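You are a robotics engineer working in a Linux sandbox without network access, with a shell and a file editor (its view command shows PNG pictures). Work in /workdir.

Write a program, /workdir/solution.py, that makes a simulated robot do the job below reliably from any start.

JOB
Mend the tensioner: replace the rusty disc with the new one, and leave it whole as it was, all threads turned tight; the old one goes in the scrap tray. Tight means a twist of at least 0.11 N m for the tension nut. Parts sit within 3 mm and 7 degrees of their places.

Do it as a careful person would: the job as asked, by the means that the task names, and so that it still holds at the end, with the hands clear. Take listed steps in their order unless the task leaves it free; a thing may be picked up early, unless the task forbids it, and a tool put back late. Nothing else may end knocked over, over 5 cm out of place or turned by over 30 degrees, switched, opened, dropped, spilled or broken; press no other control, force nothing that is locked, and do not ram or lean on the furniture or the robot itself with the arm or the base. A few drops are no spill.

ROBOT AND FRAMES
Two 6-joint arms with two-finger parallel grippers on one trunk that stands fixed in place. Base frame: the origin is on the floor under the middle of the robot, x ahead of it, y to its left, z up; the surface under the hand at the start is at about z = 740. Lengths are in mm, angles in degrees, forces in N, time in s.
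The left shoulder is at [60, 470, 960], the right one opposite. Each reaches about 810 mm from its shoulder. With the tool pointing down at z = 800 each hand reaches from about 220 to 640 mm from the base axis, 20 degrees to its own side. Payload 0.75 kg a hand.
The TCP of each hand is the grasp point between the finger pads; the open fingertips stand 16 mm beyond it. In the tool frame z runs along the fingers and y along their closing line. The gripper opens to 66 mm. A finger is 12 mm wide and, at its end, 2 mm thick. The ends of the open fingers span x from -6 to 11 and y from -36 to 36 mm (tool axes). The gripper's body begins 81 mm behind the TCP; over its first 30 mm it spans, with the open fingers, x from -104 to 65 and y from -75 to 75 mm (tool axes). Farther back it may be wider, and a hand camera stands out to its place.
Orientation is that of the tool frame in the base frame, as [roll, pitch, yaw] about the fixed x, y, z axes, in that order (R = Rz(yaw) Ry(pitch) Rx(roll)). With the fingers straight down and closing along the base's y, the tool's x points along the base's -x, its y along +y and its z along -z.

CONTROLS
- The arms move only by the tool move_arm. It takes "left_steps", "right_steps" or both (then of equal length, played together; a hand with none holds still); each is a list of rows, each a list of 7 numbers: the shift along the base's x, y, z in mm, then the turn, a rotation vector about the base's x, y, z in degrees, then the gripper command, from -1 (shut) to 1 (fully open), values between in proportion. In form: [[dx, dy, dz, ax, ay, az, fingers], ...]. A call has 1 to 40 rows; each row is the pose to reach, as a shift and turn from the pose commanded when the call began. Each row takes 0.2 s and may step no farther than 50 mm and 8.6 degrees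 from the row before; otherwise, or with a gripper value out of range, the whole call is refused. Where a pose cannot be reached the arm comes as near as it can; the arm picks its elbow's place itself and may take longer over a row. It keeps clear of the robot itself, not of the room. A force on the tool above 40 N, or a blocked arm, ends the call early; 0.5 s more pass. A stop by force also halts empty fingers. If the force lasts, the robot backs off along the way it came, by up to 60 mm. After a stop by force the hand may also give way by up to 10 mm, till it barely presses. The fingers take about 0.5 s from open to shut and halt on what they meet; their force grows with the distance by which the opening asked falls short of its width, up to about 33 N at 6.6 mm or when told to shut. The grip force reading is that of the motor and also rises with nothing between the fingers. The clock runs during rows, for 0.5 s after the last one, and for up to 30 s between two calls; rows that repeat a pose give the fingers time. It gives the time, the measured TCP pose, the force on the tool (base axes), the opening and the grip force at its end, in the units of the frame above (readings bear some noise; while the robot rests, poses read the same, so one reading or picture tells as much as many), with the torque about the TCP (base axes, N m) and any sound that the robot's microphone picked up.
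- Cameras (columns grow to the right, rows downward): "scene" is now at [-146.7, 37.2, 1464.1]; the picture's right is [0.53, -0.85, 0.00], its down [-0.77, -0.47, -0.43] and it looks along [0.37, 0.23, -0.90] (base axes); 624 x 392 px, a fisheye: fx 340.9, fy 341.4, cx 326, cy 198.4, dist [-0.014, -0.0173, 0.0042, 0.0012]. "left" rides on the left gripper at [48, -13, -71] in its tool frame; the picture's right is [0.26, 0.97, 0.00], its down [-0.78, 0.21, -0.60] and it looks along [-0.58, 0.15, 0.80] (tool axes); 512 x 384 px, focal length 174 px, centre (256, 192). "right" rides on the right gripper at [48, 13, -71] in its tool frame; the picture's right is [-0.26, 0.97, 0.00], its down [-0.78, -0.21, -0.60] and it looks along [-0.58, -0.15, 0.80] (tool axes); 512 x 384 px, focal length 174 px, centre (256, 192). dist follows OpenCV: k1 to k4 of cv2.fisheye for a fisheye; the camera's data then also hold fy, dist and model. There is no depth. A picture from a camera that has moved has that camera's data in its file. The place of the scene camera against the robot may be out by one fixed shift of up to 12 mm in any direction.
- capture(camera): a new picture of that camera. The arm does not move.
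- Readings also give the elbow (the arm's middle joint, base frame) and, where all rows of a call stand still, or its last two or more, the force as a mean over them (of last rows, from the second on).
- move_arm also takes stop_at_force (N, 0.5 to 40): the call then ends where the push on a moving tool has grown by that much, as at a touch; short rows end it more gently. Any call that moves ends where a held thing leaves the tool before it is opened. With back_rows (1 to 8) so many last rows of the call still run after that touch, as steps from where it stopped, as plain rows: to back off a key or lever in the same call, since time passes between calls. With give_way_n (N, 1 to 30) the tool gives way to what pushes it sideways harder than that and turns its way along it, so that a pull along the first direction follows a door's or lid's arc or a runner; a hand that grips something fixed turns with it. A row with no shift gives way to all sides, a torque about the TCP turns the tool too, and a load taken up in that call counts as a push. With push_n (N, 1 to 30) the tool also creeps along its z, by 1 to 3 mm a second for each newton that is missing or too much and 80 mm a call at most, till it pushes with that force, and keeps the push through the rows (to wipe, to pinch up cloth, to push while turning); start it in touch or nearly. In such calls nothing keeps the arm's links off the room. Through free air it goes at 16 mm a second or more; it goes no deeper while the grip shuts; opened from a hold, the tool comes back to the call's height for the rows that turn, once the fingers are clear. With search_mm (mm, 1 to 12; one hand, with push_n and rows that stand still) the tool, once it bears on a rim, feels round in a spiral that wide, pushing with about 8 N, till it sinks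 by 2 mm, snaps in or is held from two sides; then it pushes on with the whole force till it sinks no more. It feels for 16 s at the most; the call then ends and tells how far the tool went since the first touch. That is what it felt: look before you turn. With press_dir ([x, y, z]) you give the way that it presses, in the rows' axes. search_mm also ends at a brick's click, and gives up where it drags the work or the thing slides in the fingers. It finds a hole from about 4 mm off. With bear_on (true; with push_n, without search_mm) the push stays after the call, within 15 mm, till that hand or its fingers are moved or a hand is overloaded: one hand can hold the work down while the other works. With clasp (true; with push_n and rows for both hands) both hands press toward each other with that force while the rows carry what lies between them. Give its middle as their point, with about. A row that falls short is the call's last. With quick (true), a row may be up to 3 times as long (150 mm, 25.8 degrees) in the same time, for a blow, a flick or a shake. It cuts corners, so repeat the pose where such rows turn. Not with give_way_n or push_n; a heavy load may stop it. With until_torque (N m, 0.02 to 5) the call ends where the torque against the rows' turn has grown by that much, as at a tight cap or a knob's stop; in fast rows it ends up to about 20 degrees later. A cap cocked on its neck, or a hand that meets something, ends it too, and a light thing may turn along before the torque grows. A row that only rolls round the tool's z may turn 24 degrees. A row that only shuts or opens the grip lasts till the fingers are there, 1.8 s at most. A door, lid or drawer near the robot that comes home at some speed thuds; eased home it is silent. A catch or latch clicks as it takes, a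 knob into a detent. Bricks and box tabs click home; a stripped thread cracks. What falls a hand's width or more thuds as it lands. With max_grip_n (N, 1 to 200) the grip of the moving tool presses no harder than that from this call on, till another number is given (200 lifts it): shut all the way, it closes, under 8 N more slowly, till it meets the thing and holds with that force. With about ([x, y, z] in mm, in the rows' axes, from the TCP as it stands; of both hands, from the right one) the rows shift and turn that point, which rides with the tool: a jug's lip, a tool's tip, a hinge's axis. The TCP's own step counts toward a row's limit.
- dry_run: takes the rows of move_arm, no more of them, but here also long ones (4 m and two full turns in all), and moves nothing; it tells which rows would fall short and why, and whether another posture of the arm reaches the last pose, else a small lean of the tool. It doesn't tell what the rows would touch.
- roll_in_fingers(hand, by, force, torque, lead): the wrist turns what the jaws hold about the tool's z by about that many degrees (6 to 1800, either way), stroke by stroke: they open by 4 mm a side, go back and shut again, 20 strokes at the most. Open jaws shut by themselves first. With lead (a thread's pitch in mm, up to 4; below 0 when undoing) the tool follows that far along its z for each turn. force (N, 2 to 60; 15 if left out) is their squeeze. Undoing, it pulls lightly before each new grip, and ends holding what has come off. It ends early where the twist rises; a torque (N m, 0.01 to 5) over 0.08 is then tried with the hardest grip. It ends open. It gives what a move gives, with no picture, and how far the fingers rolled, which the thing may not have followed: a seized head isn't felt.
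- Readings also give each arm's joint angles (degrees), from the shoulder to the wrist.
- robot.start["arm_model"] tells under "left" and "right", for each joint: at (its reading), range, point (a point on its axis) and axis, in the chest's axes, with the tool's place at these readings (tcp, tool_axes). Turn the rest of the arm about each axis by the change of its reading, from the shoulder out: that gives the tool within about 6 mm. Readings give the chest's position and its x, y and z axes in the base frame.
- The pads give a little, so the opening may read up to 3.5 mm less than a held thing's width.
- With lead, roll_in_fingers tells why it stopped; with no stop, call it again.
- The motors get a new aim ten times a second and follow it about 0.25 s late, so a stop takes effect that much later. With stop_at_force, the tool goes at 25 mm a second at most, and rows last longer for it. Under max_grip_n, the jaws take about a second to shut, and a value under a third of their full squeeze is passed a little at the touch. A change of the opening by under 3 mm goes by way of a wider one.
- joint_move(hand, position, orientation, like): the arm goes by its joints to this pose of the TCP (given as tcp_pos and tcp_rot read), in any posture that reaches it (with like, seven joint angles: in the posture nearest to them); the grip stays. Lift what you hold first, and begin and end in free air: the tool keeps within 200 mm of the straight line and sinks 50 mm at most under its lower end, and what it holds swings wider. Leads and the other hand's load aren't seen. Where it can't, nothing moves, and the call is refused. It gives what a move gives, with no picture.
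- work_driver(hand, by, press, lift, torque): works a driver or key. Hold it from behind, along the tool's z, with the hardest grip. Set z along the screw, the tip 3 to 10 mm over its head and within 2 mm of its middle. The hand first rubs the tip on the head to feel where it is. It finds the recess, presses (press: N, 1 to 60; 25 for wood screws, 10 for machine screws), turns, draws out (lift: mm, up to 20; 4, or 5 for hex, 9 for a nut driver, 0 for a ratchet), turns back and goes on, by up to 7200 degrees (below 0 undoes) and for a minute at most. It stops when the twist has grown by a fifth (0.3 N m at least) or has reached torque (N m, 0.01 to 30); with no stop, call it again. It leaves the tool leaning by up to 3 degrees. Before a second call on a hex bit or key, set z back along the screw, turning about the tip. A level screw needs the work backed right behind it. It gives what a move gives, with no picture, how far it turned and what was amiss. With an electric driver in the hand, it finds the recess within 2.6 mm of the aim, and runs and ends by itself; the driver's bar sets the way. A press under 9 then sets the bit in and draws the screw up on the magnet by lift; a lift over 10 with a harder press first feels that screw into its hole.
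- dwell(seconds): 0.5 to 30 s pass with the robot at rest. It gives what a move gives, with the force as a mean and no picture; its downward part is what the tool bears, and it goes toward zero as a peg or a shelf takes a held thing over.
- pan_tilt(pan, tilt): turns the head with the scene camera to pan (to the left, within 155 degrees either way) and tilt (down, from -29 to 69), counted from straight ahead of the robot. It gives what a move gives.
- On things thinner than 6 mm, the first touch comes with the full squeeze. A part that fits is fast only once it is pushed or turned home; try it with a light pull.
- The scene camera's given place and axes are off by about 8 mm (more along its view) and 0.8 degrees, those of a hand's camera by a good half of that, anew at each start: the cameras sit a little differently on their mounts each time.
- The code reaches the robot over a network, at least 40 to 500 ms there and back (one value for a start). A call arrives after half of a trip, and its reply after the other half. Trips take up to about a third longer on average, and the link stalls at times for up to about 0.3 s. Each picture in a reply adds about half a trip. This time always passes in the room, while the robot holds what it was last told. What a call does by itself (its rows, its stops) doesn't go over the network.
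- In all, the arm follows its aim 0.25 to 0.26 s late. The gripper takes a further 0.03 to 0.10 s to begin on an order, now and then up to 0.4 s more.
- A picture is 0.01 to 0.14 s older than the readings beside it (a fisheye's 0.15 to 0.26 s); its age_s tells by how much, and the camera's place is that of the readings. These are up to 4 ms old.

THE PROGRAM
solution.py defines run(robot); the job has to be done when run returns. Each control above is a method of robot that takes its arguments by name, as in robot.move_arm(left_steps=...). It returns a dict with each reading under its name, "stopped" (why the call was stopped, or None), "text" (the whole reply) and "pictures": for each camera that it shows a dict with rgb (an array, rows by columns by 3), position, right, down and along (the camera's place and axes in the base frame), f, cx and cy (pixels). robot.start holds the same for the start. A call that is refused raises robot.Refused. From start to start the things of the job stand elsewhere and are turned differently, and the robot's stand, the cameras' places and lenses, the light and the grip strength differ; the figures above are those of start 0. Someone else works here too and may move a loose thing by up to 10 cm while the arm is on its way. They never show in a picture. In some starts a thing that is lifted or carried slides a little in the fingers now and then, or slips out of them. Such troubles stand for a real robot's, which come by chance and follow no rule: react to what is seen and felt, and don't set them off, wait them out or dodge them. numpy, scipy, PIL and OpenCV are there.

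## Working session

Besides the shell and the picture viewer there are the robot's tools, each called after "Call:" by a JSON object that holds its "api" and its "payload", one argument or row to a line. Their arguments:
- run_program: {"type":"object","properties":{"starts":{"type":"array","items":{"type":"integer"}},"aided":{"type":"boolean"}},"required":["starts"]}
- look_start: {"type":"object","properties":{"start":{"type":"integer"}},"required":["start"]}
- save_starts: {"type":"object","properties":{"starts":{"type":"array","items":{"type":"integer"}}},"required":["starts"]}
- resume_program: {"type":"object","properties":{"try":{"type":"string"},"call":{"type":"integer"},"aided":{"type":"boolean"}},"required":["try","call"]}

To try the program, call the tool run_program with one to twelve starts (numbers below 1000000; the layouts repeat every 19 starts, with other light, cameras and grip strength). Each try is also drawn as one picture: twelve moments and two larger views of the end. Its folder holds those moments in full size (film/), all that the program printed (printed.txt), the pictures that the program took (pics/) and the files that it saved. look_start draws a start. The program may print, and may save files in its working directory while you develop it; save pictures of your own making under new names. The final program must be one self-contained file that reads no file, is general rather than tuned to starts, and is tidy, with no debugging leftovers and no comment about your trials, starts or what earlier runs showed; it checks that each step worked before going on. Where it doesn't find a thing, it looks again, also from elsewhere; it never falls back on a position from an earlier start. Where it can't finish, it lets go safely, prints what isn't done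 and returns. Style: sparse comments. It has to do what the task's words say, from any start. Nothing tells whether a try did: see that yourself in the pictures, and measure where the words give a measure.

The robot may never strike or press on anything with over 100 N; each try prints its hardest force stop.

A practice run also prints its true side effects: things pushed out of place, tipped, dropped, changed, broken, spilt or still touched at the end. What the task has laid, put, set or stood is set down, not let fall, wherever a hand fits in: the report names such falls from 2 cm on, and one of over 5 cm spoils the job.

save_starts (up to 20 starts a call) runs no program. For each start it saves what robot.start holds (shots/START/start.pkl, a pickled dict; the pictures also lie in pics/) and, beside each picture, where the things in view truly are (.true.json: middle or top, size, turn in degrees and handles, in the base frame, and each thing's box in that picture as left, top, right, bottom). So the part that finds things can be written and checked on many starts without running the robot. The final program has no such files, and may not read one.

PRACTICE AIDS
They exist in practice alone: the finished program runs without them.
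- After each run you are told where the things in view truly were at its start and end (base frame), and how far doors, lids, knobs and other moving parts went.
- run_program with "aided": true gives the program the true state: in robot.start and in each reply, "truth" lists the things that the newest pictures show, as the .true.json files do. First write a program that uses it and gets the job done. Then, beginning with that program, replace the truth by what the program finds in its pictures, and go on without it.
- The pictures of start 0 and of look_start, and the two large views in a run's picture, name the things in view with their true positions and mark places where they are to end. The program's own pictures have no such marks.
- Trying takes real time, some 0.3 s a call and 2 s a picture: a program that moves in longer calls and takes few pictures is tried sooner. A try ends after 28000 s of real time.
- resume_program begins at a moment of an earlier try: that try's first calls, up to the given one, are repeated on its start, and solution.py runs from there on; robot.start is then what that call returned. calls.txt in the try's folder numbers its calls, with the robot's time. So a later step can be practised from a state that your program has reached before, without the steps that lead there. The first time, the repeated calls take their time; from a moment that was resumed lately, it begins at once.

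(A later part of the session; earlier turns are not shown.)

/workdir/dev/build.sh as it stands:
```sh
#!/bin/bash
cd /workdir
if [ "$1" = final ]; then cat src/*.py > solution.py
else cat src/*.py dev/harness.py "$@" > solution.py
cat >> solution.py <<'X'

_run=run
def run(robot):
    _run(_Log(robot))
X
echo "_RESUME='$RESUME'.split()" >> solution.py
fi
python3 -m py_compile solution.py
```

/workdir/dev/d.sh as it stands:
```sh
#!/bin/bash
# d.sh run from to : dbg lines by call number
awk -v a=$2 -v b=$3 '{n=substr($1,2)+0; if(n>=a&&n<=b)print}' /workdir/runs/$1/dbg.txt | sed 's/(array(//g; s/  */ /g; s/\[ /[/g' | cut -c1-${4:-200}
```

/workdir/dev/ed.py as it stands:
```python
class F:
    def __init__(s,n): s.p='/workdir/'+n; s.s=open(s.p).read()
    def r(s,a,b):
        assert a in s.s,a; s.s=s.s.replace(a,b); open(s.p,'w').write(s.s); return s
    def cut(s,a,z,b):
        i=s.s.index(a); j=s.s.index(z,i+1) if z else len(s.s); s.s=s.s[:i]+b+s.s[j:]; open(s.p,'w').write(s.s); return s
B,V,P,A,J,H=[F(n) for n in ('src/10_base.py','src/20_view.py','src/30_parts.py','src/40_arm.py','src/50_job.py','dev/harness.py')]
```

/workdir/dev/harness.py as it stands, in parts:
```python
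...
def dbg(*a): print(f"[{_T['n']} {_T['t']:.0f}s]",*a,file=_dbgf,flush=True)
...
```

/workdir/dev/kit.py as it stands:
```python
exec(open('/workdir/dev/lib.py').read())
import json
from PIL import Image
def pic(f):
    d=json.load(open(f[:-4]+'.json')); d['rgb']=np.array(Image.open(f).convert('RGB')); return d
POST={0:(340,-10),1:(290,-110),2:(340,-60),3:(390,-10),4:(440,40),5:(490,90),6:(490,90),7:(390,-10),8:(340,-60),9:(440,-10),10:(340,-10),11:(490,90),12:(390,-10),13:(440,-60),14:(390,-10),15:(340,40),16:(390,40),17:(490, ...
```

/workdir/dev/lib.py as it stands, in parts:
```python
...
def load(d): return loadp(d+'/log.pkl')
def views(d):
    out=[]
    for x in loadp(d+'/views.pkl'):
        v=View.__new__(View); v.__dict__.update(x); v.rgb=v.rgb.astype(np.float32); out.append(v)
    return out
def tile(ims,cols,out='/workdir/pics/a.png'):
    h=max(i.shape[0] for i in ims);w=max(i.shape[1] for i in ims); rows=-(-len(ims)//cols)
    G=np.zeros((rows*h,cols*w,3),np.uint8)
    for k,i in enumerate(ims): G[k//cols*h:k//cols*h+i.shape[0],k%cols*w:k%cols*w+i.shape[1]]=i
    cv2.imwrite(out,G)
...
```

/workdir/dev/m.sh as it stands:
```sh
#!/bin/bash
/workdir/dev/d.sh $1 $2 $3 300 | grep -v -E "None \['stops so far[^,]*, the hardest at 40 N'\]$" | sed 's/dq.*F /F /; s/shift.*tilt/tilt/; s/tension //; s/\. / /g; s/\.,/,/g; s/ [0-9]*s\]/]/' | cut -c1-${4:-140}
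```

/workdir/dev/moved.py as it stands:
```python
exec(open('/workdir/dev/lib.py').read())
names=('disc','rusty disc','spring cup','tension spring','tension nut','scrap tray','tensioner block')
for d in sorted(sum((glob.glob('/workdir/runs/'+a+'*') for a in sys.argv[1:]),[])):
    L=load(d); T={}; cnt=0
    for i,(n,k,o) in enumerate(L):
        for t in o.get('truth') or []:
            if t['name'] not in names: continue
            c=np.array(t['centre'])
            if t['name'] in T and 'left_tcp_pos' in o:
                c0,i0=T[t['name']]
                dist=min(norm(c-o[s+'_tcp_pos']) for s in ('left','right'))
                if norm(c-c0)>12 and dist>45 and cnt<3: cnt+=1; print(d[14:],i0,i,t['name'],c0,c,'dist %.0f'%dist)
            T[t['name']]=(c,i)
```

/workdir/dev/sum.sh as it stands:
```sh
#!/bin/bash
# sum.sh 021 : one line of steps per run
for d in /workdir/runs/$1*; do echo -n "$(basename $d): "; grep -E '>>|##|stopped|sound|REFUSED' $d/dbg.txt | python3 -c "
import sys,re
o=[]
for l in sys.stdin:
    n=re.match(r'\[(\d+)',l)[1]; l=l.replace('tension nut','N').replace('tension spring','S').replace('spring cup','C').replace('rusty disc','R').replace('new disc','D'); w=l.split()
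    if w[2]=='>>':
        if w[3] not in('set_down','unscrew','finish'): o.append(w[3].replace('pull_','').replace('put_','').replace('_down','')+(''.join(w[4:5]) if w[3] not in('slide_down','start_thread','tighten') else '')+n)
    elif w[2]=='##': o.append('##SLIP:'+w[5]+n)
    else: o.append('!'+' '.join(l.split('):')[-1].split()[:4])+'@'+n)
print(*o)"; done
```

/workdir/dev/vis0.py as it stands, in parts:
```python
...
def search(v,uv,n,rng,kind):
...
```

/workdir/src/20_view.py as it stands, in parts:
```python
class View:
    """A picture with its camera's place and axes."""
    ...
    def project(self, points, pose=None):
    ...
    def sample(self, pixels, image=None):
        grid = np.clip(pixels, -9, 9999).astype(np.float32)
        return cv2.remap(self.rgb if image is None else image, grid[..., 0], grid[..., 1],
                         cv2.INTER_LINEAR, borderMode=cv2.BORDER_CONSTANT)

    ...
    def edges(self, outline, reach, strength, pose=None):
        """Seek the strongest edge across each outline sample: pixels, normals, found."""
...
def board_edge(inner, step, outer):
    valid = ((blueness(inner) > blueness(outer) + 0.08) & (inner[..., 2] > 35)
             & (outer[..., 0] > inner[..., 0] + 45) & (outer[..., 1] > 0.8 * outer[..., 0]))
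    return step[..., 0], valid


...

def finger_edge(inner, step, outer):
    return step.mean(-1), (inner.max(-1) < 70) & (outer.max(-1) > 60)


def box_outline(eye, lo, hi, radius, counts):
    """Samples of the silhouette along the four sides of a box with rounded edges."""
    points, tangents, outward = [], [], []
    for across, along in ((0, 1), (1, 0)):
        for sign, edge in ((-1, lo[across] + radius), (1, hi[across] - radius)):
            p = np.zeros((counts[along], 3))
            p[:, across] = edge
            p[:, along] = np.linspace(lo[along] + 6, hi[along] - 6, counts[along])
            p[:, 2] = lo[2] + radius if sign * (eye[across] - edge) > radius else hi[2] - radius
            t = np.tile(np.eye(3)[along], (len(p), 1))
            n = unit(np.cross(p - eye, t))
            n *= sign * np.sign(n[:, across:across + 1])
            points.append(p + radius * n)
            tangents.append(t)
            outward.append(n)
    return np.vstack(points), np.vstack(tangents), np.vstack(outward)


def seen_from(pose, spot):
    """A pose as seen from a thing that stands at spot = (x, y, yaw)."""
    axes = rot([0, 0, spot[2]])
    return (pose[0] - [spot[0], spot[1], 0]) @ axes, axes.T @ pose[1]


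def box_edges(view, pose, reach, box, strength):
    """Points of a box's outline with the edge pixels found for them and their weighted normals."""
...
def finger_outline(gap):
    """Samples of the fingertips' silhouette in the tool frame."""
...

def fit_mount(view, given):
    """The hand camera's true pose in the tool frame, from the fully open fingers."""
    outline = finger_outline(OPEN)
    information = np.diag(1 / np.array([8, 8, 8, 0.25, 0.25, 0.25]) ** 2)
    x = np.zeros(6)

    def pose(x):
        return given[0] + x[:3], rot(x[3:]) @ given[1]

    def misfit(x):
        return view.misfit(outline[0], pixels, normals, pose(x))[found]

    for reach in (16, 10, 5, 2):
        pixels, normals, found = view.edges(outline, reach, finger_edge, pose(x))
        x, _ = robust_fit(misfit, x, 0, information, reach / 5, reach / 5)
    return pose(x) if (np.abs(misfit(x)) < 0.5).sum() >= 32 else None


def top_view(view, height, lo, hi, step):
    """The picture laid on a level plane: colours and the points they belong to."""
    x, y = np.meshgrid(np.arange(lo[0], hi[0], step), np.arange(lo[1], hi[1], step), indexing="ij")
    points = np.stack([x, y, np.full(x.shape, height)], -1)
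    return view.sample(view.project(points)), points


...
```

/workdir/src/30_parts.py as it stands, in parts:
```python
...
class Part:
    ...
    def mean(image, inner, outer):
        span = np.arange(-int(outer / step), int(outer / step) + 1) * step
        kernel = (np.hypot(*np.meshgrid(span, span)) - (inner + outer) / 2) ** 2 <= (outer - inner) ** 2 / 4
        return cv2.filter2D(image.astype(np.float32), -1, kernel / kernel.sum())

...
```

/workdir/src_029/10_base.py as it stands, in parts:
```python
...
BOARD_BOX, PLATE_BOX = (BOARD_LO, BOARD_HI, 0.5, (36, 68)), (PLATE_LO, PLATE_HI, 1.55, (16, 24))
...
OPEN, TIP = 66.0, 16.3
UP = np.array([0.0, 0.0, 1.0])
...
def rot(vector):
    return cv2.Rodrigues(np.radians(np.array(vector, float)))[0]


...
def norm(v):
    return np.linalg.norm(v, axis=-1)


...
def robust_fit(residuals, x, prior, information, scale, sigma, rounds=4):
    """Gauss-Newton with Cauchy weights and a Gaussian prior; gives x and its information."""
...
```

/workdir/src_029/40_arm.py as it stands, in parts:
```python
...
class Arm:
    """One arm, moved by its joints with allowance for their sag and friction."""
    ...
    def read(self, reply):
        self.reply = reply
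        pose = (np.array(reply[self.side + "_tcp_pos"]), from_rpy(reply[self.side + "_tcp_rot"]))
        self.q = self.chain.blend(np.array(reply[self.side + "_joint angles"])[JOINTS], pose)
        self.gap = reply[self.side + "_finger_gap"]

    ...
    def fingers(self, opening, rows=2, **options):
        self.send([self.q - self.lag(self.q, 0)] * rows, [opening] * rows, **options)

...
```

```bash
cd /workdir; cat > dev/tw.py <<'E'
import glob,re,sys
for d in sorted(sum((glob.glob('/workdir/runs/'+a+'*') for a in sys.argv[1:]),[])):
    L=open(d+'/dbg.txt').read().split('\n')
    drag=[];seq=[];snug=False
    for l in L:
        if '>> snug' in l: snug=True; seq.append('|')
        m=re.search(r'twist (\S+) q6 (\S+) \(array\(\[(.*?)\]\), (\S+), ',l)
        if m:
            (seq if snug else drag).append('%d'%round(100*float(m[1]))+(':%d'%float(m[4]) if snug else ''))
    print(d.split('start')[1],'drag',','.join(drag),'::',' '.join(seq[-10:]))
E
python3 dev/tw.py 030 039; dev/sum.sh 039 | sed 's/[0-9]* / /g' | cut -c1-220;  python3 dev/moved.py 030 039 | head
```

```text
1226 drag 4,8,5,9,10,9,3 :: 4:-103 4:-113 2:-123 12:-133 10:-143 14:-153 20:-160 22:-162 29:-163 32:-166
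212 drag 3,6,-2,4,5,5,4 :: | 6:-82 4:-92 6:-102 7:-112 20:-121 15:-124 23:-127 22:-130 26:-133
213 drag 5,4,7,1,6,6,8 :: 13:-47 12:-50 8:-53 5:-62 23:-72 17:-75 19:-77 22:-80 26:-82 30:-84
214 drag 3,4,3,9,3,6,4,7 :: 6:-161 15:-171 10:-173 9:-176 18:174 19:171 17:169 21:166 21:164 25:162
215 drag 4,9,3,3,6,3,4 :: 13:-148 10:-151 21:-154 17:-157 20:-159 21:-162 19:-162 23:-162 19:-163 21:-163
216 drag 2,3,3,4,1,4,7 :: 9:-128 13:-138 14:-140 18:-143 21:-146 21:-147 18:-147 16:-148 21:-150 26:-152
217 drag 6,0,1,-5,-3,10,1 :: 8:-83 3:-85 6:-88 6:-98 12:-108 8:-111 8:-114 21:-123 19:-126 22:-129
218 drag  :: 
31337 drag 5,2,2,4,3,1,3 :: 5:-123 5:-133 5:-142 4:-152 9:-162 8:-172 19:178 22:176 19:173 25:170
424242 drag 4,5,0,9,7,9,6 :: 9:-88 10:-98 11:-109 16:-119 15:-121 18:-124 22:-127 22:-130 27:-133 31:-136
5007 drag 7,7,4,7,8,6,9 :: 13:-130 15:-133 10:-136 22:-138 23:-141 19:-143 18:-143 14:-143 24:-144 28:-146
77777 drag 3,6,9,11,5,7,3 :: 12:-90 11:-99 12:-109 14:-119 16:-122 20:-125 21:-128 22:-131 25:-134 28:-137
218 drag 7,8,3,4,6,10,4 :: 8:171 9:162 12:152 16:142 21:139 8:136 21:133 27:131 22:130 25:127
332 drag 6,5,7,6,2,5,6 :: 12:-166 14:-176 12:-179 13:178 15:175 13:172 19:169 19:166 26:164 27:161
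339 drag 7,0,6,2,1,6,2 :: 11:-168 10:-171 9:-174 21:176 19:173 22:171 17:171 18:171 23:170 22:168
340 drag 2,5,6,2,3,1,2,7 :: 6:-14 8:-25 6:-34 1:-44 11:-54 9:-57 10:-60 16:-70 21:-73 23:-76
350 drag -1,8,7,6,2,5,10 :: | 6:-91 6:-101 4:-111 17:-120 9:-123 11:-126 24:-136 25:-139 24:-140
353 drag 3,3,6,4,6,11,2 :: 13:-167 13:-170 9:-171 18:-174 14:-176 20:-178 19:179 10:177 25:174 24:173
400 drag 8,10,-1,-3,9,7,6 :: 7:-47 4:-57 | -3:-60 3:-69 1:-79 6:-89 10:-98 22:-106 30:-107
412 drag 7,3,1,9,2,7,7 :: 15:-131 14:-134 13:-137 16:-139 18:-142 20:-145 17:-147 23:-150 23:-152 31:-155
414 drag 8,7,12,3,6,9,15 :: 18:-120 18:-122 16:-125 17:-128 9:-131 22:-134 24:-137 22:-140 25:-143 30:-146
431 drag 1,7,4,4,4,0,5 :: | 10:-73 6:-83 12:-93 3:-96 8:-99 11:-109 10:-119 25:-128 26:-131
449 drag 8,2,2,-1,6,1,0 :: 7:-101 8:-104 5:-114 3:-124 9:-134 14:-136 17:-139 21:-142 20:-145 22:-147
453 drag 2,4,7,7,5,4,5 :: 5:-120 15:-130 13:-132 11:-136 15:-139 19:-142 23:-145 22:-147 21:-150 23:-153
039_start218: offN parkN offS parkS offC parkC offR scrapR pickD onD slide pickC onC slide pickS onS slide pickN onN start_thread tighten snug snug snug336
039_start332: offN parkN offS parkS offC parkC offR scrapR pickD onD slide pickC onC slide pickS onS slide pickN onN start_thread tighten snug snug snug320
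039_start339: offN parkN offS parkS offC parkC offR scrapR pickD onD slide pickC onC slide pickS onS slide pickN onN start_thread tighten snug snug snug298
039_start340: offN parkN offS parkS offC parkC offR scrapR pickD parkD pickD onD slide pickC onC slide pickS onS slide pickN onN start_thread tighten snug snug342
039_start350: offN parkN offS parkS offC parkC offR scrapR pickD parkD pickD onD slide pickC onC slide pickS onS slide pickN onN start_thread tighten snug snug snug335
039_start353: offN parkN offS parkS offC parkC offR scrapR pickD onD slide pickC onC slide pickS onS slide pickN onN start_thread tighten snug snug snug327
039_start400: offN parkN offS parkS offC parkC offR scrapR pickD onD slide pickC onC slide pickS onS slide pickN onN start_thread tighten snug snug snug297
039_start412: offN parkN offS parkS offC parkC offR scrapR parkR pickR scrapR pickD onD slide pickC onC slide pickS onS slide pickN onN start_thread tighten snug snug snug329
039_start414: offN parkN offS parkS offC parkC offR scrapR pickD onD slide pickC onC slide pickS onS slide pickN onN start_thread tighten snug snug snug308
039_start431: offN parkN offS parkS offC parkC offR scrapR parkR pickR scrapR pickD onD slide pickC onC slide pickS onS slide pickN onN start_thread tighten snug snug snug320
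039_start449: offN parkN offS parkS offC parkC offR scrapR pickD onD slide pickC onC slide pickS onS slide pickN onN start_thread tighten snug snug snug313
039_start453: offN parkN offS parkS offC parkC offR scrapR pickD onD slide pickC onC slide pickS onS parkS pickS onS slide pickN onN start_thread tighten snug snug snug346
030_start213 240 241 tension nut [351.  -9. 756.] [350.  50. 756.] dist 76
030_start31337 201 202 tension nut [389.  61. 756.] [406.  13. 756.] dist 63
039_start218 18 19 rusty disc [439. -11. 803.] [429. -24. 803.] dist 46
039_start218 18 19 tensioner block [439. -11. 795.] [429. -24. 795.] dist 54
039_start332 20 21 tensioner block [439. -11. 795.] [428. -25. 795.] dist 53
039_start340 21 22 tensioner block [490. -60. 795.] [476. -74. 795.] dist 51
```

```bash
cd /workdir && cat > dev/gain.py <<'E'

_GAIN=1.75
_vi=View.__init__
def _vi2(s,p):
    _vi(s,p)
    if s.dist is None: s.rgb=np.clip(s.rgb*_GAIN,0,255).round().astype(np.float32)
View.__init__=_vi2
E
dev/build.sh dev/gain.py; python3 - <<'E'
exec(open('/workdir/dev/kit.py').read())
for g in (0.45,1.5,1.75,2.2):
    ok=0
    for s in range(300,340):
        class R: start=pickle.load(open(f'/workdir/shots/{s}/start.pkl','rb'))
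        for side in ('left','right'):
            p=R.start['pictures'][side]; p['rgb']=np.clip(p['rgb']*g,0,255).round()
            ok+=Arm(R,side).mount is not None
    print(g,ok)
# board brightness over a whole run
for d in ('039_start412','039_start400','039_start353','030_start213'):
    G=[]
    for v in views('/workdir/runs/'+d):
        rim, _, outward = box_outline(9999 * UP, *BOARD_BOX)
        inner, outer = v.sample(v.project(np.array([rim - 8 * outward, rim + 15 * outward])))
        inner = inner[board_edge(inner, inner, outer)[1]]
        if len(inner)>30: G.append(np.median(inner[:,1]))
    print(d,np.percentile(G,[0,10,50,90,100]))
E
```

```text
0.45 59
1.5 65
1.75 38
2.2 3
039_start412 [ 62.52  78.96 101.08 109.72 119.02]
039_start400 [56.5  60.92 69.34 85.8  92.52]
039_start353 [ 79.54 101.83 120.86 133.39 145.6 ]
030_start213 [66.05 74.55 84.8  92.92 97.69]
```

Call:
{"api": "run_program", "payload": {
  "starts": [304,306,315],
  "aided": true
}}

```text
start 304: the program ran to its end; ended at 23 s after 13 calls; force stops 0; side effects: none; picture: runs/040_start304/film.png
truly, at the start (base frame, mm): disc middle [288.0, 174.0, 753.0], turned 158.0 degrees; spring cup middle [340.0, -10.0, 814.0], turned -90.0 degrees; tension spring middle [340.0, -10.0, 826.0], turned -90.0 degrees; tension nut middle [340.0, -10.0, 843.0], turned -90.0 degrees; rusty disc middle [340.0, -10.0, 803.0], turned -90.0 degrees; scrap top [340.0, -145.0, 752.0], turned -90.0 degrees; tensioner block middle [340.0, -10.0, 795.0], turned -90.0 degrees; service board middle [310.0, -10.0, 744.0], turned -90.0 degrees; scrap tray middle [340.0, -145.0, 759.0], turned -90.0 degrees; embroidery hoop middle [504.0, 189.0, 744.0], turned -20.0 degrees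; tensioner leaflet middle [630.0, -85.0, 873.0], turned -90.0 degrees; lint roller middle [460.0, 410.0, 766.0], turned -85.0 degrees; sponge middle [550.0, 360.0, 756.0]; embroidery hoop middle [673.0, 202.0, 744.0], turned 40.0 degrees
truly, at the end (base frame, mm): disc middle [288.0, 174.0, 753.0], turned 158.0 degrees; spring cup middle [340.0, -10.0, 814.0], turned -90.0 degrees; tension spring middle [340.0, -10.0, 826.0], turned -90.0 degrees; tension nut middle [340.0, -10.0, 843.0], turned -90.0 degrees; rusty disc middle [340.0, -10.0, 803.0], turned -90.0 degrees; scrap top [340.0, -145.0, 752.0], turned -90.0 degrees; lint roller middle [460.0, 410.0, 766.0], turned -85.0 degrees; sponge middle [550.0, 360.0, 756.0]; scrap tray middle [340.0, -145.0, 759.0], turned -90.0 degrees; embroidery hoop middle [504.0, 189.0, 744.0], turned -20.0 degrees; linen square middle [593.0, -523.0, 753.0], its own corners [[459.0, -390.0, 753.0], [467.0, -647.0, 759.0], [710.0, -648.0, 753.0], [704.0, -392.0, 759.0]], 100% lying open; wool pressing mat middle [590.0, -520.0, 746.0], turned -90.0 degrees; folded fabric middle [670.0, 440.0, 748.0], turned -87.0 degrees
Stopped: the right hand's camera does not find the board. Not done: find the tensioner, the tray and the new disc; take off the tension nut; take off the tension spring; take off the spring cup; put the rusty disc in the tray; put on the new disc; put on the spring cup; put on the tension spring; put on the tension nut; tighten the nut.

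start 306: the program ran to its end; ended at 59 s after 27 calls; force stops 0; side effects: none; picture: runs/040_start306/film.png
truly, at the start (base frame, mm): disc middle [419.0, 26.0, 750.0], turned -169.0 degrees; spring cup middle [340.0, -60.0, 814.0], turned -90.0 degrees; tension spring middle [340.0, -60.0, 826.0], turned -90.0 degrees; tension nut middle [340.0, -60.0, 843.0], turned -90.0 degrees; rusty disc middle [340.0, -60.0, 803.0], turned -90.0 degrees; scrap top [340.0, -195.0, 752.0], turned -90.0 degrees; tensioner block middle [340.0, -60.0, 795.0], turned -90.0 degrees; service board middle [310.0, -60.0, 744.0], turned -90.0 degrees; embroidery hoop middle [504.0, 139.0, 744.0], turned -20.0 degrees; scrap tray middle [340.0, -195.0, 759.0], turned -90.0 degrees; lint roller middle [460.0, 360.0, 766.0], turned -85.0 degrees; tensioner leaflet middle [630.0, -135.0, 873.0], turned -90.0 degrees; sponge middle [550.0, 310.0, 756.0]; embroidery hoop middle [673.0, 152.0, 744.0], turned 40.0 degrees
truly, at the end (base frame, mm): disc middle [419.0, 26.0, 750.0], turned -169.0 degrees; spring cup middle [340.0, -60.0, 814.0], turned -90.0 degrees; tension spring middle [340.0, -60.0, 826.0], turned -90.0 degrees; tension nut middle [340.0, -60.0, 843.0], turned -90.0 degrees; rusty disc middle [340.0, -60.0, 803.0], turned -90.0 degrees; scrap top [340.0, -195.0, 752.0], turned -90.0 degrees; lint roller middle [460.0, 360.0, 766.0], turned -85.0 degrees; scrap tray middle [340.0, -195.0, 759.0], turned -90.0 degrees; sponge middle [550.0, 310.0, 756.0]; linen square middle [593.0, -573.0, 753.0], its own corners [[459.0, -440.0, 753.0], [467.0, -697.0, 759.0], [710.0, -698.0, 753.0], [704.0, -442.0, 759.0]], 100% lying open; wool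 pressing mat middle [590.0, -570.0, 746.0], turned -90.0 degrees; embroidery hoop middle [504.0, 139.0, 744.0], turned -20.0 degrees; tensioner block middle [340.0, -60.0, 795.0], turned -90.0 degrees; folded fabric middle [670.0, 390.0, 748.0], turned -87.0 degrees; service board middle [310.0, -60.0, 744.0], turned -90.0 degrees; tensioner leaflet middle [630.0, -135.0, 873.0], turned -90.0 degrees
Stopped: the left hand's camera does not find the board. Not done: find the tensioner, the tray and the new disc; take off the tension nut; take off the tension spring; take off the spring cup; put the rusty disc in the tray; put on the new disc; put on the spring cup; put on the tension spring; put on the tension nut; tighten the nut.

start 315: the program ran to its end; ended at 620 s after 349 calls; force stops 0; side effects: none; picture: runs/040_start315/film.png
truly, at the start (base frame, mm): disc middle [410.0, 77.0, 753.0], turned 30.0 degrees; spring cup middle [490.0, 90.0, 814.0], turned -90.0 degrees; tension spring middle [490.0, 90.0, 826.0], turned -90.0 degrees; tension nut middle [490.0, 90.0, 843.0], turned -90.0 degrees; rusty disc middle [490.0, 90.0, 803.0], turned -90.0 degrees; scrap top [494.0, 274.0, 752.0], turned -173.0 degrees; tensioner block middle [490.0, 90.0, 795.0], turned -90.0 degrees; service board middle [460.0, 90.0, 744.0], turned -90.0 degrees; scrap tray middle [494.0, 274.0, 759.0], turned -173.0 degrees; lint roller middle [610.0, 510.0, 766.0], turned -85.0 degrees; embroidery hoop middle [654.0, 289.0, 744.0], turned -20.0 degrees
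truly, at the end (base frame, mm): disc middle [489.0, 92.0, 803.0], turned 25.0 degrees; spring cup middle [489.0, 92.0, 814.0], turned -99.0 degrees; tension nut middle [489.0, 92.0, 843.0], turned -135.0 degrees; rusty disc middle [499.0, 272.0, 757.0], turned -73.0 degrees; scrap top [495.0, 273.0, 752.0], turned -174.0 degrees; scrap tray middle [495.0, 273.0, 759.0], turned -174.0 degrees; lint roller middle [610.0, 510.0, 766.0], turned -85.0 degrees; tensioner block middle [489.0, 92.0, 795.0], turned -94.0 degrees; service board middle [460.0, 90.0, 744.0], turned -90.0 degrees; embroidery hoop middle [654.0, 289.0, 744.0], turned -20.0 degrees
The tensioner is mended, its nut tight at 0.21 N m, the rusty disc in the tray.
```

```bash
cd /workdir && python3 - <<'E'
exec(open('dev/ed.py').read())
V.cut("def finger_edge(","def box_outline",'''def finger_edge(dark, inner, step, outer):
    return step.mean(-1) * 70 / dark, (inner.max(-1) < dark) & (outer.max(-1) > 0.86 * dark)


''')
V.cut("def fit_mount(","def top_view",'''def fit_mount(view, given):
    """The hand camera's true pose in the tool frame, from the fully open fingers."""
    outline, fits = finger_outline(OPEN), []
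    information = np.diag(1 / np.array([8, 8, 8, 0.25, 0.25, 0.25]) ** 2)

    def pose(x):
        return given[0] + x[:3], rot(x[3:]) @ given[1]

    def misfit(x):
        return view.misfit(outline[0], pixels, normals, pose(x))[found]

    for dark in (70, 100, 48, 140, 32):
        x = np.zeros(6)
        for reach in (16, 10, 5, 2):
            pixels, normals, found = view.edges(outline, reach, partial(finger_edge, dark), pose(x))
            x, _ = robust_fit(misfit, x, 0, information, reach / 5, reach / 5)
        fits.append(((np.abs(misfit(x)) < 0.5).sum(), pose(x)))
    agreeing, mount = max(fits, key=lambda fit: fit[0])
    return mount if agreeing >= 34 else None


''')
exec(open('/workdir/dev/kit.py').read())
import time
new=fit_mount; nf=finger_edge
old={}; exec(''.join(open(f).read() for f in sorted(glob.glob('/workdir/src_029/*.py'))),old)
for g in (1,0.45,1.5,1.75,2.2):
    e=[]
    for s in range(300,460 if g==1 else 340):
        class R: start=pickle.load(open(f'/workdir/shots/{s}/start.pkl','rb'))
        for side in ('left','right'):
            m0=old['Arm'](R,side).mount
            p=R.start['pictures'][side]; p['rgb']=np.clip(p['rgb']*float(g),0,255).round()
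            t=time.time(); m=Arm(R,side).mount; t=time.time()-t
            if m: e.append((norm(m[0]-m0[0]),s))
    print(g,len(e),np.percentile([x[0] for x in e],[50,90,98,100]),max(e),t)
E
sed -i 's/_GAIN=.*/_GAIN=0.5/' dev/gain.py; dev/build.sh dev/gain.py
```

```text
1 320 [0.   0.03 0.06 0.18] (np.float64(0.17600845973258614), 350) 0.022502899169921875
0.45 80 [0.01 0.04 0.07 0.07] (np.float64(0.06783804561062454), 306) 0.021811246871948242
1.5 80 [0.39 0.74 0.86 0.92] (np.float64(0.9169591901022608), 307) 0.022710084915161133
1.75 80 [0.63 1.04 1.22 1.28] (np.float64(1.2782434778391232), 307) 0.023409366607666016
2.2 79 [0.91 1.47 1.76 1.85] (np.float64(1.8500780251968525), 316) 0.021889209747314453
```

Call:
{"api": "run_program", "payload": {
  "starts": [304,306,309],
  "aided": true
}}

```text
start 304: the program ran to its end; ended at 788 s after 378 calls; force stops 0; side effects: none; picture: runs/041_start304/film.png
truly, at the start (base frame, mm): disc middle [288.0, 174.0, 753.0], turned 158.0 degrees; spring cup middle [340.0, -10.0, 814.0], turned -90.0 degrees; tension spring middle [340.0, -10.0, 826.0], turned -90.0 degrees; tension nut middle [340.0, -10.0, 843.0], turned -90.0 degrees; rusty disc middle [340.0, -10.0, 803.0], turned -90.0 degrees; scrap top [340.0, -145.0, 752.0], turned -90.0 degrees; tensioner block middle [340.0, -10.0, 795.0], turned -90.0 degrees; service board middle [310.0, -10.0, 744.0], turned -90.0 degrees; scrap tray middle [340.0, -145.0, 759.0], turned -90.0 degrees; embroidery hoop middle [504.0, 189.0, 744.0], turned -20.0 degrees; tensioner leaflet middle [630.0, -85.0, 873.0], turned -90.0 degrees; lint roller middle [460.0, 410.0, 766.0], turned -85.0 degrees; sponge middle [550.0, 360.0, 756.0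]; embroidery hoop middle [673.0, 202.0, 744.0], turned 40.0 degrees
truly, at the end (base frame, mm): disc middle [341.0, -11.0, 803.0], turned -136.0 degrees; spring cup middle [341.0, -11.0, 814.0], turned -91.0 degrees; tension nut middle [341.0, -11.0, 843.0], turned -170.0 degrees; rusty disc middle [341.0, -145.0, 757.0], turned -98.0 degrees; scrap top [340.0, -145.0, 752.0], turned -90.0 degrees; lint roller middle [460.0, 410.0, 766.0], turned -85.0 degrees; sponge middle [550.0, 360.0, 756.0]; scrap tray middle [340.0, -145.0, 759.0], turned -90.0 degrees; embroidery hoop middle [504.0, 189.0, 744.0], turned -20.0 degrees; linen square middle [593.0, -523.0, 753.0], its own corners [[459.0, -390.0, 753.0], [467.0, -647.0, 759.0], [710.0, -648.0, 753.0], [704.0, -392.0, 759.0]], 100% lying open; wool pressing mat middle [590.0, -520.0, 746.0], turned -90.0 degrees; folded fabric middle [670.0, 440.0, 748.0], turned -87.0 degrees
The tensioner is mended, its nut tight at 0.20 N m, the rusty disc in the tray.

start 306: the program ran to its end; ended at 782 s after 390 calls; force stops 0; side effects: none; picture: runs/041_start306/film.png
truly, at the start (base frame, mm): disc middle [419.0, 26.0, 750.0], turned -169.0 degrees; spring cup middle [340.0, -60.0, 814.0], turned -90.0 degrees; tension spring middle [340.0, -60.0, 826.0], turned -90.0 degrees; tension nut middle [340.0, -60.0, 843.0], turned -90.0 degrees; rusty disc middle [340.0, -60.0, 803.0], turned -90.0 degrees; scrap top [340.0, -195.0, 752.0], turned -90.0 degrees; tensioner block middle [340.0, -60.0, 795.0], turned -90.0 degrees; service board middle [310.0, -60.0, 744.0], turned -90.0 degrees; embroidery hoop middle [504.0, 139.0, 744.0], turned -20.0 degrees; scrap tray middle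 [340.0, -195.0, 759.0], turned -90.0 degrees; lint roller middle [460.0, 360.0, 766.0], turned -85.0 degrees; tensioner leaflet middle [630.0, -135.0, 873.0], turned -90.0 degrees; sponge middle [550.0, 310.0, 756.0]; embroidery hoop middle [673.0, 152.0, 744.0], turned 40.0 degrees
truly, at the end (base frame, mm): disc middle [337.0, -62.0, 803.0], turned 165.0 degrees; tension nut middle [337.0, -62.0, 843.0], turned -153.0 degrees; rusty disc middle [338.0, -195.0, 757.0], turned -101.0 degrees; scrap top [340.0, -195.0, 752.0], turned -90.0 degrees; lint roller middle [460.0, 360.0, 766.0], turned -85.0 degrees; scrap tray middle [340.0, -195.0, 759.0], turned -90.0 degrees; sponge middle [550.0, 310.0, 756.0]; linen square middle [593.0, -573.0, 753.0], its own corners [[459.0, -440.0, 753.0], [467.0, -697.0, 759.0], [710.0, -698.0, 753.0], [704.0, -442.0, 759.0]], 100% lying open; wool pressing mat middle [590.0, -570.0, 746.0], turned -90.0 degrees; embroidery hoop middle [504.0, 139.0, 744.0], turned -20.0 degrees; tensioner block middle [337.0, -62.0, 795.0], turned -90.0 degrees; service board middle [310.0, -60.0, 744.0], turned -90.0 degrees; tensioner leaflet middle [630.0, -135.0, 873.0], turned -90.0 degrees; folded fabric middle [670.0, 390.0, 748.0], turned -87.0 degrees
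The tensioner is mended, its nut tight at 0.22 N m, the rusty disc in the tray.

start 309: the program ran to its end; ended at 745 s after 384 calls; force stops 2, the hardest at 40 N; side effects: none; picture: runs/041_start309/film.png
truly, at the start (base frame, mm): disc middle [406.0, 158.0, 753.0], turned -179.0 degrees; spring cup middle [490.0, 90.0, 814.0], turned -90.0 degrees; tension nut middle [490.0, 90.0, 843.0], turned -90.0 degrees; rusty disc middle [490.0, 90.0, 803.0], turned -90.0 degrees; scrap top [490.0, -45.0, 752.0], turned -90.0 degrees; scrap tray middle [490.0, -45.0, 759.0], turned -90.0 degrees; tensioner block middle [490.0, 90.0, 795.0], turned -90.0 degrees; service board middle [460.0, 90.0, 744.0], turned -90.0 degrees; embroidery hoop middle [654.0, 289.0, 744.0], turned -20.0 degrees; lint roller middle [610.0, 510.0, 766.0], turned -85.0 degrees
truly, at the end (base frame, mm): disc middle [489.0, 91.0, 803.0], turned -122.0 degrees; spring cup middle [489.0, 91.0, 814.0], turned -70.0 degrees; tension nut middle [489.0, 91.0, 843.0], turned 90.0 degrees; rusty disc middle [495.0, -48.0, 757.0], turned -98.0 degrees; scrap top [491.0, -45.0, 752.0], turned -90.0 degrees; lint roller middle [610.0, 510.0, 766.0], turned -85.0 degrees; tensioner block middle [489.0, 91.0, 795.0], turned -93.0 degrees; service board middle [461.0, 90.0, 744.0], turned -90.0 degrees; embroidery hoop middle [654.0, 289.0, 744.0], turned -20.0 degrees
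The tensioner is mended, its nut tight at 0.21 N m, the rusty disc in the tray.
```

```bash
cd /workdir; dev/sum.sh 041 | cut -c1-420; dev/sum.sh 030 | grep -E "213|31337|215"| cut -c1-420; dev/m.sh 030_start213 236 252 | grep -v " mv " | head -20; python3 dev/moved.py 02[3-8] 041 | grep -v -E "block|rusty|start(102|103|115|116|117|130|114|118|119|127|129) " | head; sed -i 's/_GAIN=.*/_GAIN=1.7/' dev/gain.py; dev/build.sh dev/gain.py
```

```text
041_start304: offN9 parkN56 offS67 parkS78 offC88 parkC99 offR108 scrapR119 ##SLIP:set_down126 locateR129 pickD133 parkD147 pickD154 !the held thing left@165 ##SLIP:pick165 locateD169 pickD173 onD181 slide191 pickC197 onC205 slide210 pickS216 onS224 slide231 pickN236 onN246 start_thread254 tighten258 snug291 snug321 snug355
041_start306: offN31 parkN80 offS87 parkS95 offC104 parkC112 offR123 scrapR132 ##SLIP:set_down139 locateR142 pickD146 onD184 parkD186 pickD193 onD201 slide208 pickC214 onC224 slide230 pickS236 onS245 slide255 pickN263 onN272 start_thread280 tighten284 snug314 snug343 snug369
041_start309: offN25 parkN73 offS82 parkS93 offC100 parkC110 offR117 scrapR130 pickD137 onD146 slide153 pickC159 onC173 parkC200 pickC207 onC216 slide222 !the force on the@225 pickS229 onS240 slide252 !the force on the@256 pickN260 onN269 start_thread277 tighten281 snug320 snug345 snug370
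030_start1226: offN9 parkN59 offS68 parkS77 offC86 parkC95 offR104 scrapR114 pickD121 onD132 slide138 pickC145 onC158 slide164 pickS170 onS180 slide187 pickN192 onN201 start_thread209 tighten213 snug247 snug274 snug300
030_start213: offN9 parkN74 offS83 parkS94 offC103 parkC113 offR120 scrapR132 pickD139 onD149 slide165 pickC171 onC181 slide211 pickS217 onS226 slide234 pickN239 pickN244 onN254 start_thread266 tighten270 snug309 snug338 snug364
030_start215: offN9 parkN64 offS71 parkS79 offC86 parkC95 offR102 scrapR114 pickD121 onD133 slide145 pickC151 onC163 slide179 pickS185 onS193 slide203 pickN209 onN217 start_thread227 start_thread254 !the force on the@255 !the force on the@258 tighten262 snug300 snug325 snug350
030_start31337: offN9 parkN62 offS69 parkS79 offC88 parkC96 offR103 scrapR117 pickD126 onD136 slide148 pickC153 onC162 slide170 pickS175 onS183 slide195 pickN200 pickN205 onN221 start_thread231 start_thread245 !the force on the@246 tighten250 snug292 snug322 snug349
030_start5007: offN9 parkN53 offS64 parkS74 offC83 parkC94 offR103 scrapR113 pickD122 onD132 slide142 pickC149 onC159 slide168 pickS177 onS185 slide190 pickN195 onN203 start_thread213 tighten217 snug256 snug283 snug310
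[239] look left 162/46.99999999957852 tcp [1.62 -3.48 866.37] tilt [0.6 0.23] gap 29.4 block [-0.54 0.45 0.18] [0, 1, 795.]), -90.0, 0)
[239] == on_post spring True err [-0.5 0.5 0 ] tilt 0/0 [0, 0, 826.]), -86.0, 0) 0.00
[239] >> pick nut
[242] look left 42/13.999999999876433 tcp [-87.37 -49.05 796.21] tilt [-0.23 0.18] gap 46.5 block [-0.35 0.53 -0.07] [0, 1, 795.]), -90.0, 0
[242] == see nut False [-90, 10, 756.]), 152.0, 0) 0.01
[244] look left 108/35.49999999956928 tcp [-87.52 -49.59 898.22] tilt [-0.16 0.01] gap 46.5 block [-0.11 1.01 0.16] [0, 1, 795.]), -90.0, 0)
[244] == see rusty disc True err [0.8 -0.9 0.2] tilt 0/0 0.86
[244] == see nut True err [0.6 0.4 -0.1] tilt 0/0 0.96
[244] == tray [3.57 -136.64 91.24] [0, -135, 759.]), -90.0, 0)
[244] >> pick nut
[247] look left 75/5.74999999995741 tcp [-88.15 12.36 796.11] tilt [0.39 0.01] gap 46.5 block [-0.08 0.72 -0.01] [0, 1, 795.]), -90.0, 0)
[247] == see nut True err [-0.2 -0.2 0.2] tilt 0/0 0.96
[251] look left 61/2.999999999984817 tcp [-90.26 9.63 765.46] tilt [0.25 0.23] gap 46.5 block [-0.09 0.21 -0.09] [0, 1, 795.]), -90.0, 0)
[251] == see nut True err [0.2 -0.6 -0.1] tilt 0/0 0.85
023_start0 177 178 spring cup [251.  19. 754.] [271.  38. 754.] dist 56
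023_start6 119 120 disc [396. 165. 753.] [402. 141. 753.] dist 51
023_start8 310 311 tension nut [345. -57. 859.] [516. -21. 753.] dist 210
024_start17 191 192 tension nut [ 390. -180.  756.] [ 402. -152.  756.] dist 87
024_start34 139 140 spring cup [381. 200. 754.] [353. 191. 754.] dist 56
024_start36 171 172 disc [390.  51. 753.] [479.  35. 753.] dist 96
026_start105 88 89 disc [266. 111. 753.] [344. 140. 753.] dist 186
```

Call:
{"api": "run_program", "payload": {
  "starts": [304,306,309],
  "aided": true
}}

```text
start 304: the program ran to its end; ended at 775 s after 320 calls; force stops 0; side effects: none; picture: runs/042_start304/film.png
truly, at the start (base frame, mm): disc middle [288.0, 174.0, 753.0], turned 158.0 degrees; spring cup middle [340.0, -10.0, 814.0], turned -90.0 degrees; tension spring middle [340.0, -10.0, 826.0], turned -90.0 degrees; tension nut middle [340.0, -10.0, 843.0], turned -90.0 degrees; rusty disc middle [340.0, -10.0, 803.0], turned -90.0 degrees; scrap top [340.0, -145.0, 752.0], turned -90.0 degrees; tensioner block middle [340.0, -10.0, 795.0], turned -90.0 degrees; service board middle [310.0, -10.0, 744.0], turned -90.0 degrees; scrap tray middle [340.0, -145.0, 759.0], turned -90.0 degrees; embroidery hoop middle [504.0, 189.0, 744.0], turned -20.0 degrees; tensioner leaflet middle [630.0, -85.0, 873.0], turned -90.0 degrees; lint roller middle [460.0, 410.0, 766.0], turned -85.0 degrees; sponge middle [550.0, 360.0, 756.0]; embroidery hoop middle [673.0, 202.0, 744.0], turned 40.0 degrees
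truly, at the end (base frame, mm): spring cup middle [334.0, -17.0, 814.0], turned -88.0 degrees; tension nut middle [281.0, 81.0, 756.0], turned 27.0 degrees; rusty disc middle [340.0, -145.0, 757.0], turned -64.0 degrees; scrap top [341.0, -145.0, 752.0], turned -90.0 degrees; lint roller middle [460.0, 410.0, 766.0], turned -85.0 degrees; sponge middle [550.0, 360.0, 756.0]; scrap tray middle [341.0, -145.0, 759.0], turned -90.0 degrees; embroidery hoop middle [504.0, 189.0, 744.0], turned -20.0 degrees; linen square middle [593.0, -523.0, 753.0], its own corners [[459.0, -390.0, 753.0], [467.0, -647.0, 759.0], [710.0, -648.0, 753.0], [704.0, -392.0, 759.0]], 100% lying open; wool pressing mat middle [590.0, -520.0, 746.0], turned -90.0 degrees; folded fabric middle [670.0, 440.0, 748.0], turned -87.0 degrees
Stopped: the tension spring is not to be seen. Not done: put on the tension spring; put on the tension nut; tighten the nut.

start 306: the program ran to its end; ended at 87 s after 34 calls; force stops 0; side effects: none; picture: runs/042_start306/film.png
truly, at the start (base frame, mm): disc middle [419.0, 26.0, 750.0], turned -169.0 degrees; spring cup middle [340.0, -60.0, 814.0], turned -90.0 degrees; tension spring middle [340.0, -60.0, 826.0], turned -90.0 degrees; tension nut middle [340.0, -60.0, 843.0], turned -90.0 degrees; rusty disc middle [340.0, -60.0, 803.0], turned -90.0 degrees; scrap top [340.0, -195.0, 752.0], turned -90.0 degrees; tensioner block middle [340.0, -60.0, 795.0], turned -90.0 degrees; service board middle [310.0, -60.0, 744.0], turned -90.0 degrees; embroidery hoop middle [504.0, 139.0, 744.0], turned -20.0 degrees; scrap tray middle [340.0, -195.0, 759.0], turned -90.0 degrees; lint roller middle [460.0, 360.0, 766.0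], turned -85.0 degrees; tensioner leaflet middle [630.0, -135.0, 873.0], turned -90.0 degrees; sponge middle [550.0, 310.0, 756.0]; embroidery hoop middle [673.0, 152.0, 744.0], turned 40.0 degrees
truly, at the end (base frame, mm): disc middle [419.0, 26.0, 750.0], turned -169.0 degrees; tension nut middle [340.0, -60.0, 843.0], turned -90.0 degrees; scrap top [340.0, -195.0, 752.0], turned -90.0 degrees; lint roller middle [460.0, 360.0, 766.0], turned -85.0 degrees; scrap tray middle [340.0, -195.0, 759.0], turned -90.0 degrees; sponge middle [550.0, 310.0, 756.0]; linen square middle [593.0, -573.0, 753.0], its own corners [[459.0, -440.0, 753.0], [467.0, -697.0, 759.0], [710.0, -698.0, 753.0], [704.0, -442.0, 759.0]], 100% lying open; wool pressing mat middle [590.0, -570.0, 746.0], turned -90.0 degrees; embroidery hoop middle [504.0, 139.0, 744.0], turned -20.0 degrees; tensioner block middle [340.0, -60.0, 795.0], turned -90.0 degrees; folded fabric middle [670.0, 390.0, 748.0], turned -87.0 degrees; service board middle [310.0, -60.0, 744.0], turned -90.0 degrees; tensioner leaflet middle [630.0, -135.0, 873.0], turned -90.0 degrees
Stopped: the scrap tray or the new disc is not to be seen. Not done: find the tensioner, the tray and the new disc; take off the tension nut; take off the tension spring; take off the spring cup; put the rusty disc in the tray; put on the new disc; put on the spring cup; put on the tension spring; put on the tension nut; tighten the nut.

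start 309: the program ran to its end; ended at 617 s after 325 calls; force stops 0; side effects: none; picture: runs/042_start309/film.png
truly, at the start (base frame, mm): disc middle [406.0, 158.0, 753.0], turned -179.0 degrees; spring cup middle [490.0, 90.0, 814.0], turned -90.0 degrees; tension nut middle [490.0, 90.0, 843.0], turned -90.0 degrees; rusty disc middle [490.0, 90.0, 803.0], turned -90.0 degrees; scrap top [490.0, -45.0, 752.0], turned -90.0 degrees; scrap tray middle [490.0, -45.0, 759.0], turned -90.0 degrees; tensioner block middle [490.0, 90.0, 795.0], turned -90.0 degrees; service board middle [460.0, 90.0, 744.0], turned -90.0 degrees; embroidery hoop middle [654.0, 289.0, 744.0], turned -20.0 degrees; lint roller middle [610.0, 510.0, 766.0], turned -85.0 degrees
truly, at the end (base frame, mm): disc middle [463.0, 110.0, 803.0], turned -139.0 degrees; spring cup middle [463.0, 110.0, 814.0], turned -111.0 degrees; tension nut middle [462.0, 111.0, 843.0], turned 134.0 degrees; rusty disc middle [491.0, -45.0, 757.0], turned -100.0 degrees; scrap top [491.0, -45.0, 752.0], turned -90.0 degrees; lint roller middle [610.0, 510.0, 766.0], turned -85.0 degrees; tensioner block middle [462.0, 111.0, 795.0], turned -110.0 degrees; service board middle [461.0, 90.0, 744.0], turned -90.0 degrees; embroidery hoop middle [654.0, 289.0, 744.0], turned -20.0 degrees
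The tensioner is mended, its nut tight at 0.17 N m, the rusty disc in the tray.
```

```bash
cd /workdir && dev/sum.sh 042 | cut -c1-520; python3 dev/moved.py 042_start304 | head -5; dev/m.sh 042_start304 205 262 | grep -E "==|##|>>|!" | grep -v -E "tray|rusty|see nut" | head -30; dev/m.sh 041_start304 160 173 | grep -E "==|##|>>|!" | head
```

```text
042_start304: offN11 parkN69 offS79 parkS88 offC97 parkC106 offR115 scrapR125 pickD132 pickD139 parkD148 pickD155 onD166 slide171 pickC178 onC187 slide199 pickS205 onS215 parkS236 pickS243 onS251 slide258 ##SLIP:slide_down264 locateS267
042_start306: 
042_start309: offN9 parkN56 offS65 parkS73 offC80 parkC88 offR95 scrapR106 pickD113 onD126 slide132 pickC139 onC147 slide155 pickS161 onS177 slide184 pickN191 onN200 start_thread210 tighten214 ##SLIP:tighten241 locateN244 tighten246 ##SLIP:tighten261 locateN264 tighten266 snug268 snug294
042_start304 261 262 tension spring [329. -30. 833.] [321. -40. 791.] dist 57
[205] == on_post spring cup True err [0.9 -0.9 -0.2] tilt 0/0 [-7, -7, 814.]), -88.0, 0) 0.00
[205] >> pick spring
[208] == see spring True err [-0.8 -0.1 -0.5] tilt 0/0 0.83
[212] == see spring True err [-1 0.9 -1.2] tilt 0/0 0.69
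[215] == in_hand spring [0.78 -0.06 15.12] off 9.0 err [-1 2.2 -2.5] tilt 9/0 0.60
[215] >> put_on spring
[217] == in_hand spring [0.78 -0.06 15.12] off 9.0 err [1.8 6.6 -1.8] tilt 2/7 0.00
[226] == in_hand spring [1.18 -0.41 15.2 ] off 10.1 err [1.7 6.6 -2.7] tilt 2/6 0.64
[236] == in_hand spring [1.71 -0.3 13.49] off 15.5 err [1.4 6.7 -1.5] tilt 6/1 0.55
[236] >> park spring
[238] == in_hand spring [1.71 -0.3 13.49] off 15.5 err [-0.1 1.4 -2.2] tilt 6/1 0.00
[238] >> set_down spring
[243] == see spring True err [-0.3 0.1 0.1] tilt 0/0 0.86
[243] >> pick spring
[246] == see spring True err [0.1 1.1 -1 ] tilt 0/0 0.88
[248] == see spring True err [-0.1 2.1 -1.6] tilt 0/0 0.71
[251] == in_hand spring [0.38 -0.22 15.69] off 7.8 err [-0.5 3.5 -4.5] tilt 8/0 0.64
[251] >> put_on spring
[253] == in_hand spring [0.38 -0.22 15.69] off 7.8 err [1.9 8.6 -3.7] tilt 2/6 0.00
[258] >> slide_down spring
[160] == see new disc True err [0.6 -0.8 0.2] tilt 0/0 0.99
[163] == see new disc True err [2.6 0.8 -0.9] tilt 0/0 0.97
[165] ! move_arm stopped in row 8 (right hand): the held thing left the tool; the commanded pose is now the measured one ['stopped in row 8 
[165] ## SLIP in pick new disc check_grip gap 0.1 [[2, 102, 753.]), -169.0, 0)]
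[169] >> locate new disc
[171] == on_post new disc False [2, 102, 753.]), -169.0, 0) 0.00
[173] == see rusty disc True err [-0.3 -0.9 0.3] tilt 0/0 0.90
[173] == see spring cup True err [-0.4 -0.1 -0.5] tilt 0/0 0.71
[173] == see spring True err [-0.1 -0.6 0.8] tilt 0/0 0.94
[173] == see new disc True err [0.4 0.6 -0.4] tilt 0/0 0.86
```

```bash
cd /workdir && dev/m.sh 042_start304 180 256 | grep -E "look" | cut -c1-150 | head -14; python3 - <<'E'
exec(open('/workdir/dev/lib.py').read())
ims=[]
for d,ns in (('042_start304',(217,253)),('042_start306',(7,9))):
  for v in views('/workdir/runs/'+d):
    if v.n in ns:
        im=v.rgb[...,::-1].astype(np.uint8).copy()
        ps=seen_from(v.pose,v.block)
        for pose,box,st in ((v.pose,BOARD_BOX,board_edge),(ps,PLATE_BOX,plate_edge)):
            for p in v.project(box_outline(pose[0],*box)[0],pose): cv2.circle(im,tuple(np.clip(p,-99,999).round().astype(int).tolist()),1,(0,0,255),-1)
            for p in box_edges(v,pose,2,box,st)[1]: cv2.circle(im,tuple(p.round().astype(int).tolist()),1,(0,200,0),-1)
        ims.append(im)
tile(ims,2,'/tmp/a.png')
E
```

```text
[181] look right 51/0.49999999999807787 tcp [-105.27 38.23 798 ] tilt [-0.42 -0.34] gap 40.3 block [-6.39 -7.89 4.92] [-6, -7, 795.]), -85.0
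[184] look right 21/0.0 tcp [-103.58 39.8 766.09] tilt [0.15 -0.05] gap 40.3 block [-6.43 -7.85 4.94] [-6, -7, 795.]), -85.0, 0)
[187] look right 42/1.7499999999949498 tcp [-103.62 41.09 791.92] tilt [-0.06 0.1 ] gap 24.6 block [-6.73 -7.91 5.17] [-6, -7, 795.]), -85.0
[189] look right 134/40.99999999965239 tcp [-4.53 -5.35 876.06] tilt [2.91 3.54] gap 24.6 block [-6.03 -8.22 4.62] [-6, -7, 795.]), -85.0, 0
[205] look right 160/56.99999999949278 tcp [-3.69 -5.28 870.4 ] tilt [1.94 1.91] gap 37.6 block [-6.14 -7.88 4.77] [-6, -7, 795.]), -85.0, 0
[208] look right 94/4.249999999964878 tcp [-90.6 -58.96 804.86] tilt [0.06 0.2 ] gap 30.7 block [-6.09 -7.36 4.91] [-6, -7, 795.]), -85.0, 0
[212] look right 82/4.249999999968127 tcp [-90.17 -62 769.98] tilt [-0.12 -0.16] gap 30.7 block [-6.15 -6.83 5.11] [-6, -7, 795.]), -85.0, 0
[215] look right 79/8.249999999925013 tcp [-89.19 -59.08 796.67] tilt [0.07 0.27] gap 15.3 block [-5.93 -6.99 4.87] [-6, -7, 795.]), -85.0, 
[217] look right 123/50.99999999953444 tcp [-3.92 1.99 881.14] tilt [-3.44 -6.59] gap 15.3 block [-5.9 -8.18 4.85] [-6, -7, 795.]), -85.0, 0
[226] look right 115/43.9999999995975 tcp [-3.07 -3.38 877.18] tilt [-3.77 -6.87] gap 15.3 block [-5.85 -8.32 4.88] [-6, -7, 795.]), -85.0, 
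[236] look right 117/44.9999999995823 tcp [-2.91 -5.89 878.6 ] tilt [-4.59 -7.75] gap 15.3 block [-5.86 -8.3 4.93] [-6, -6, 795.]), -85.0, 0
[238] look right 101/14.249999999865148 tcp [-92.7 -56.64 833.81] tilt [0.77 -9.94] gap 15.3 block [-6.26 -7.06 4.79] [-6, -6, 795.]), -85.0
[243] look right 91/3.249999999971503 tcp [-89.77 -65.8 803.16] tilt [0.78 -9.97] gap 29.2 block [-6.33 -6.37 4.8 ] [-6, -6, 795.]), -85.0, 
[246] look right 72/7.749999999909118 tcp [-88.98 -68.87 801.39] tilt [-0.07 -0.24] gap 31.5 block [-6 -6.43 4.67] [-6, -6, 795.]), -85.0, 0
```

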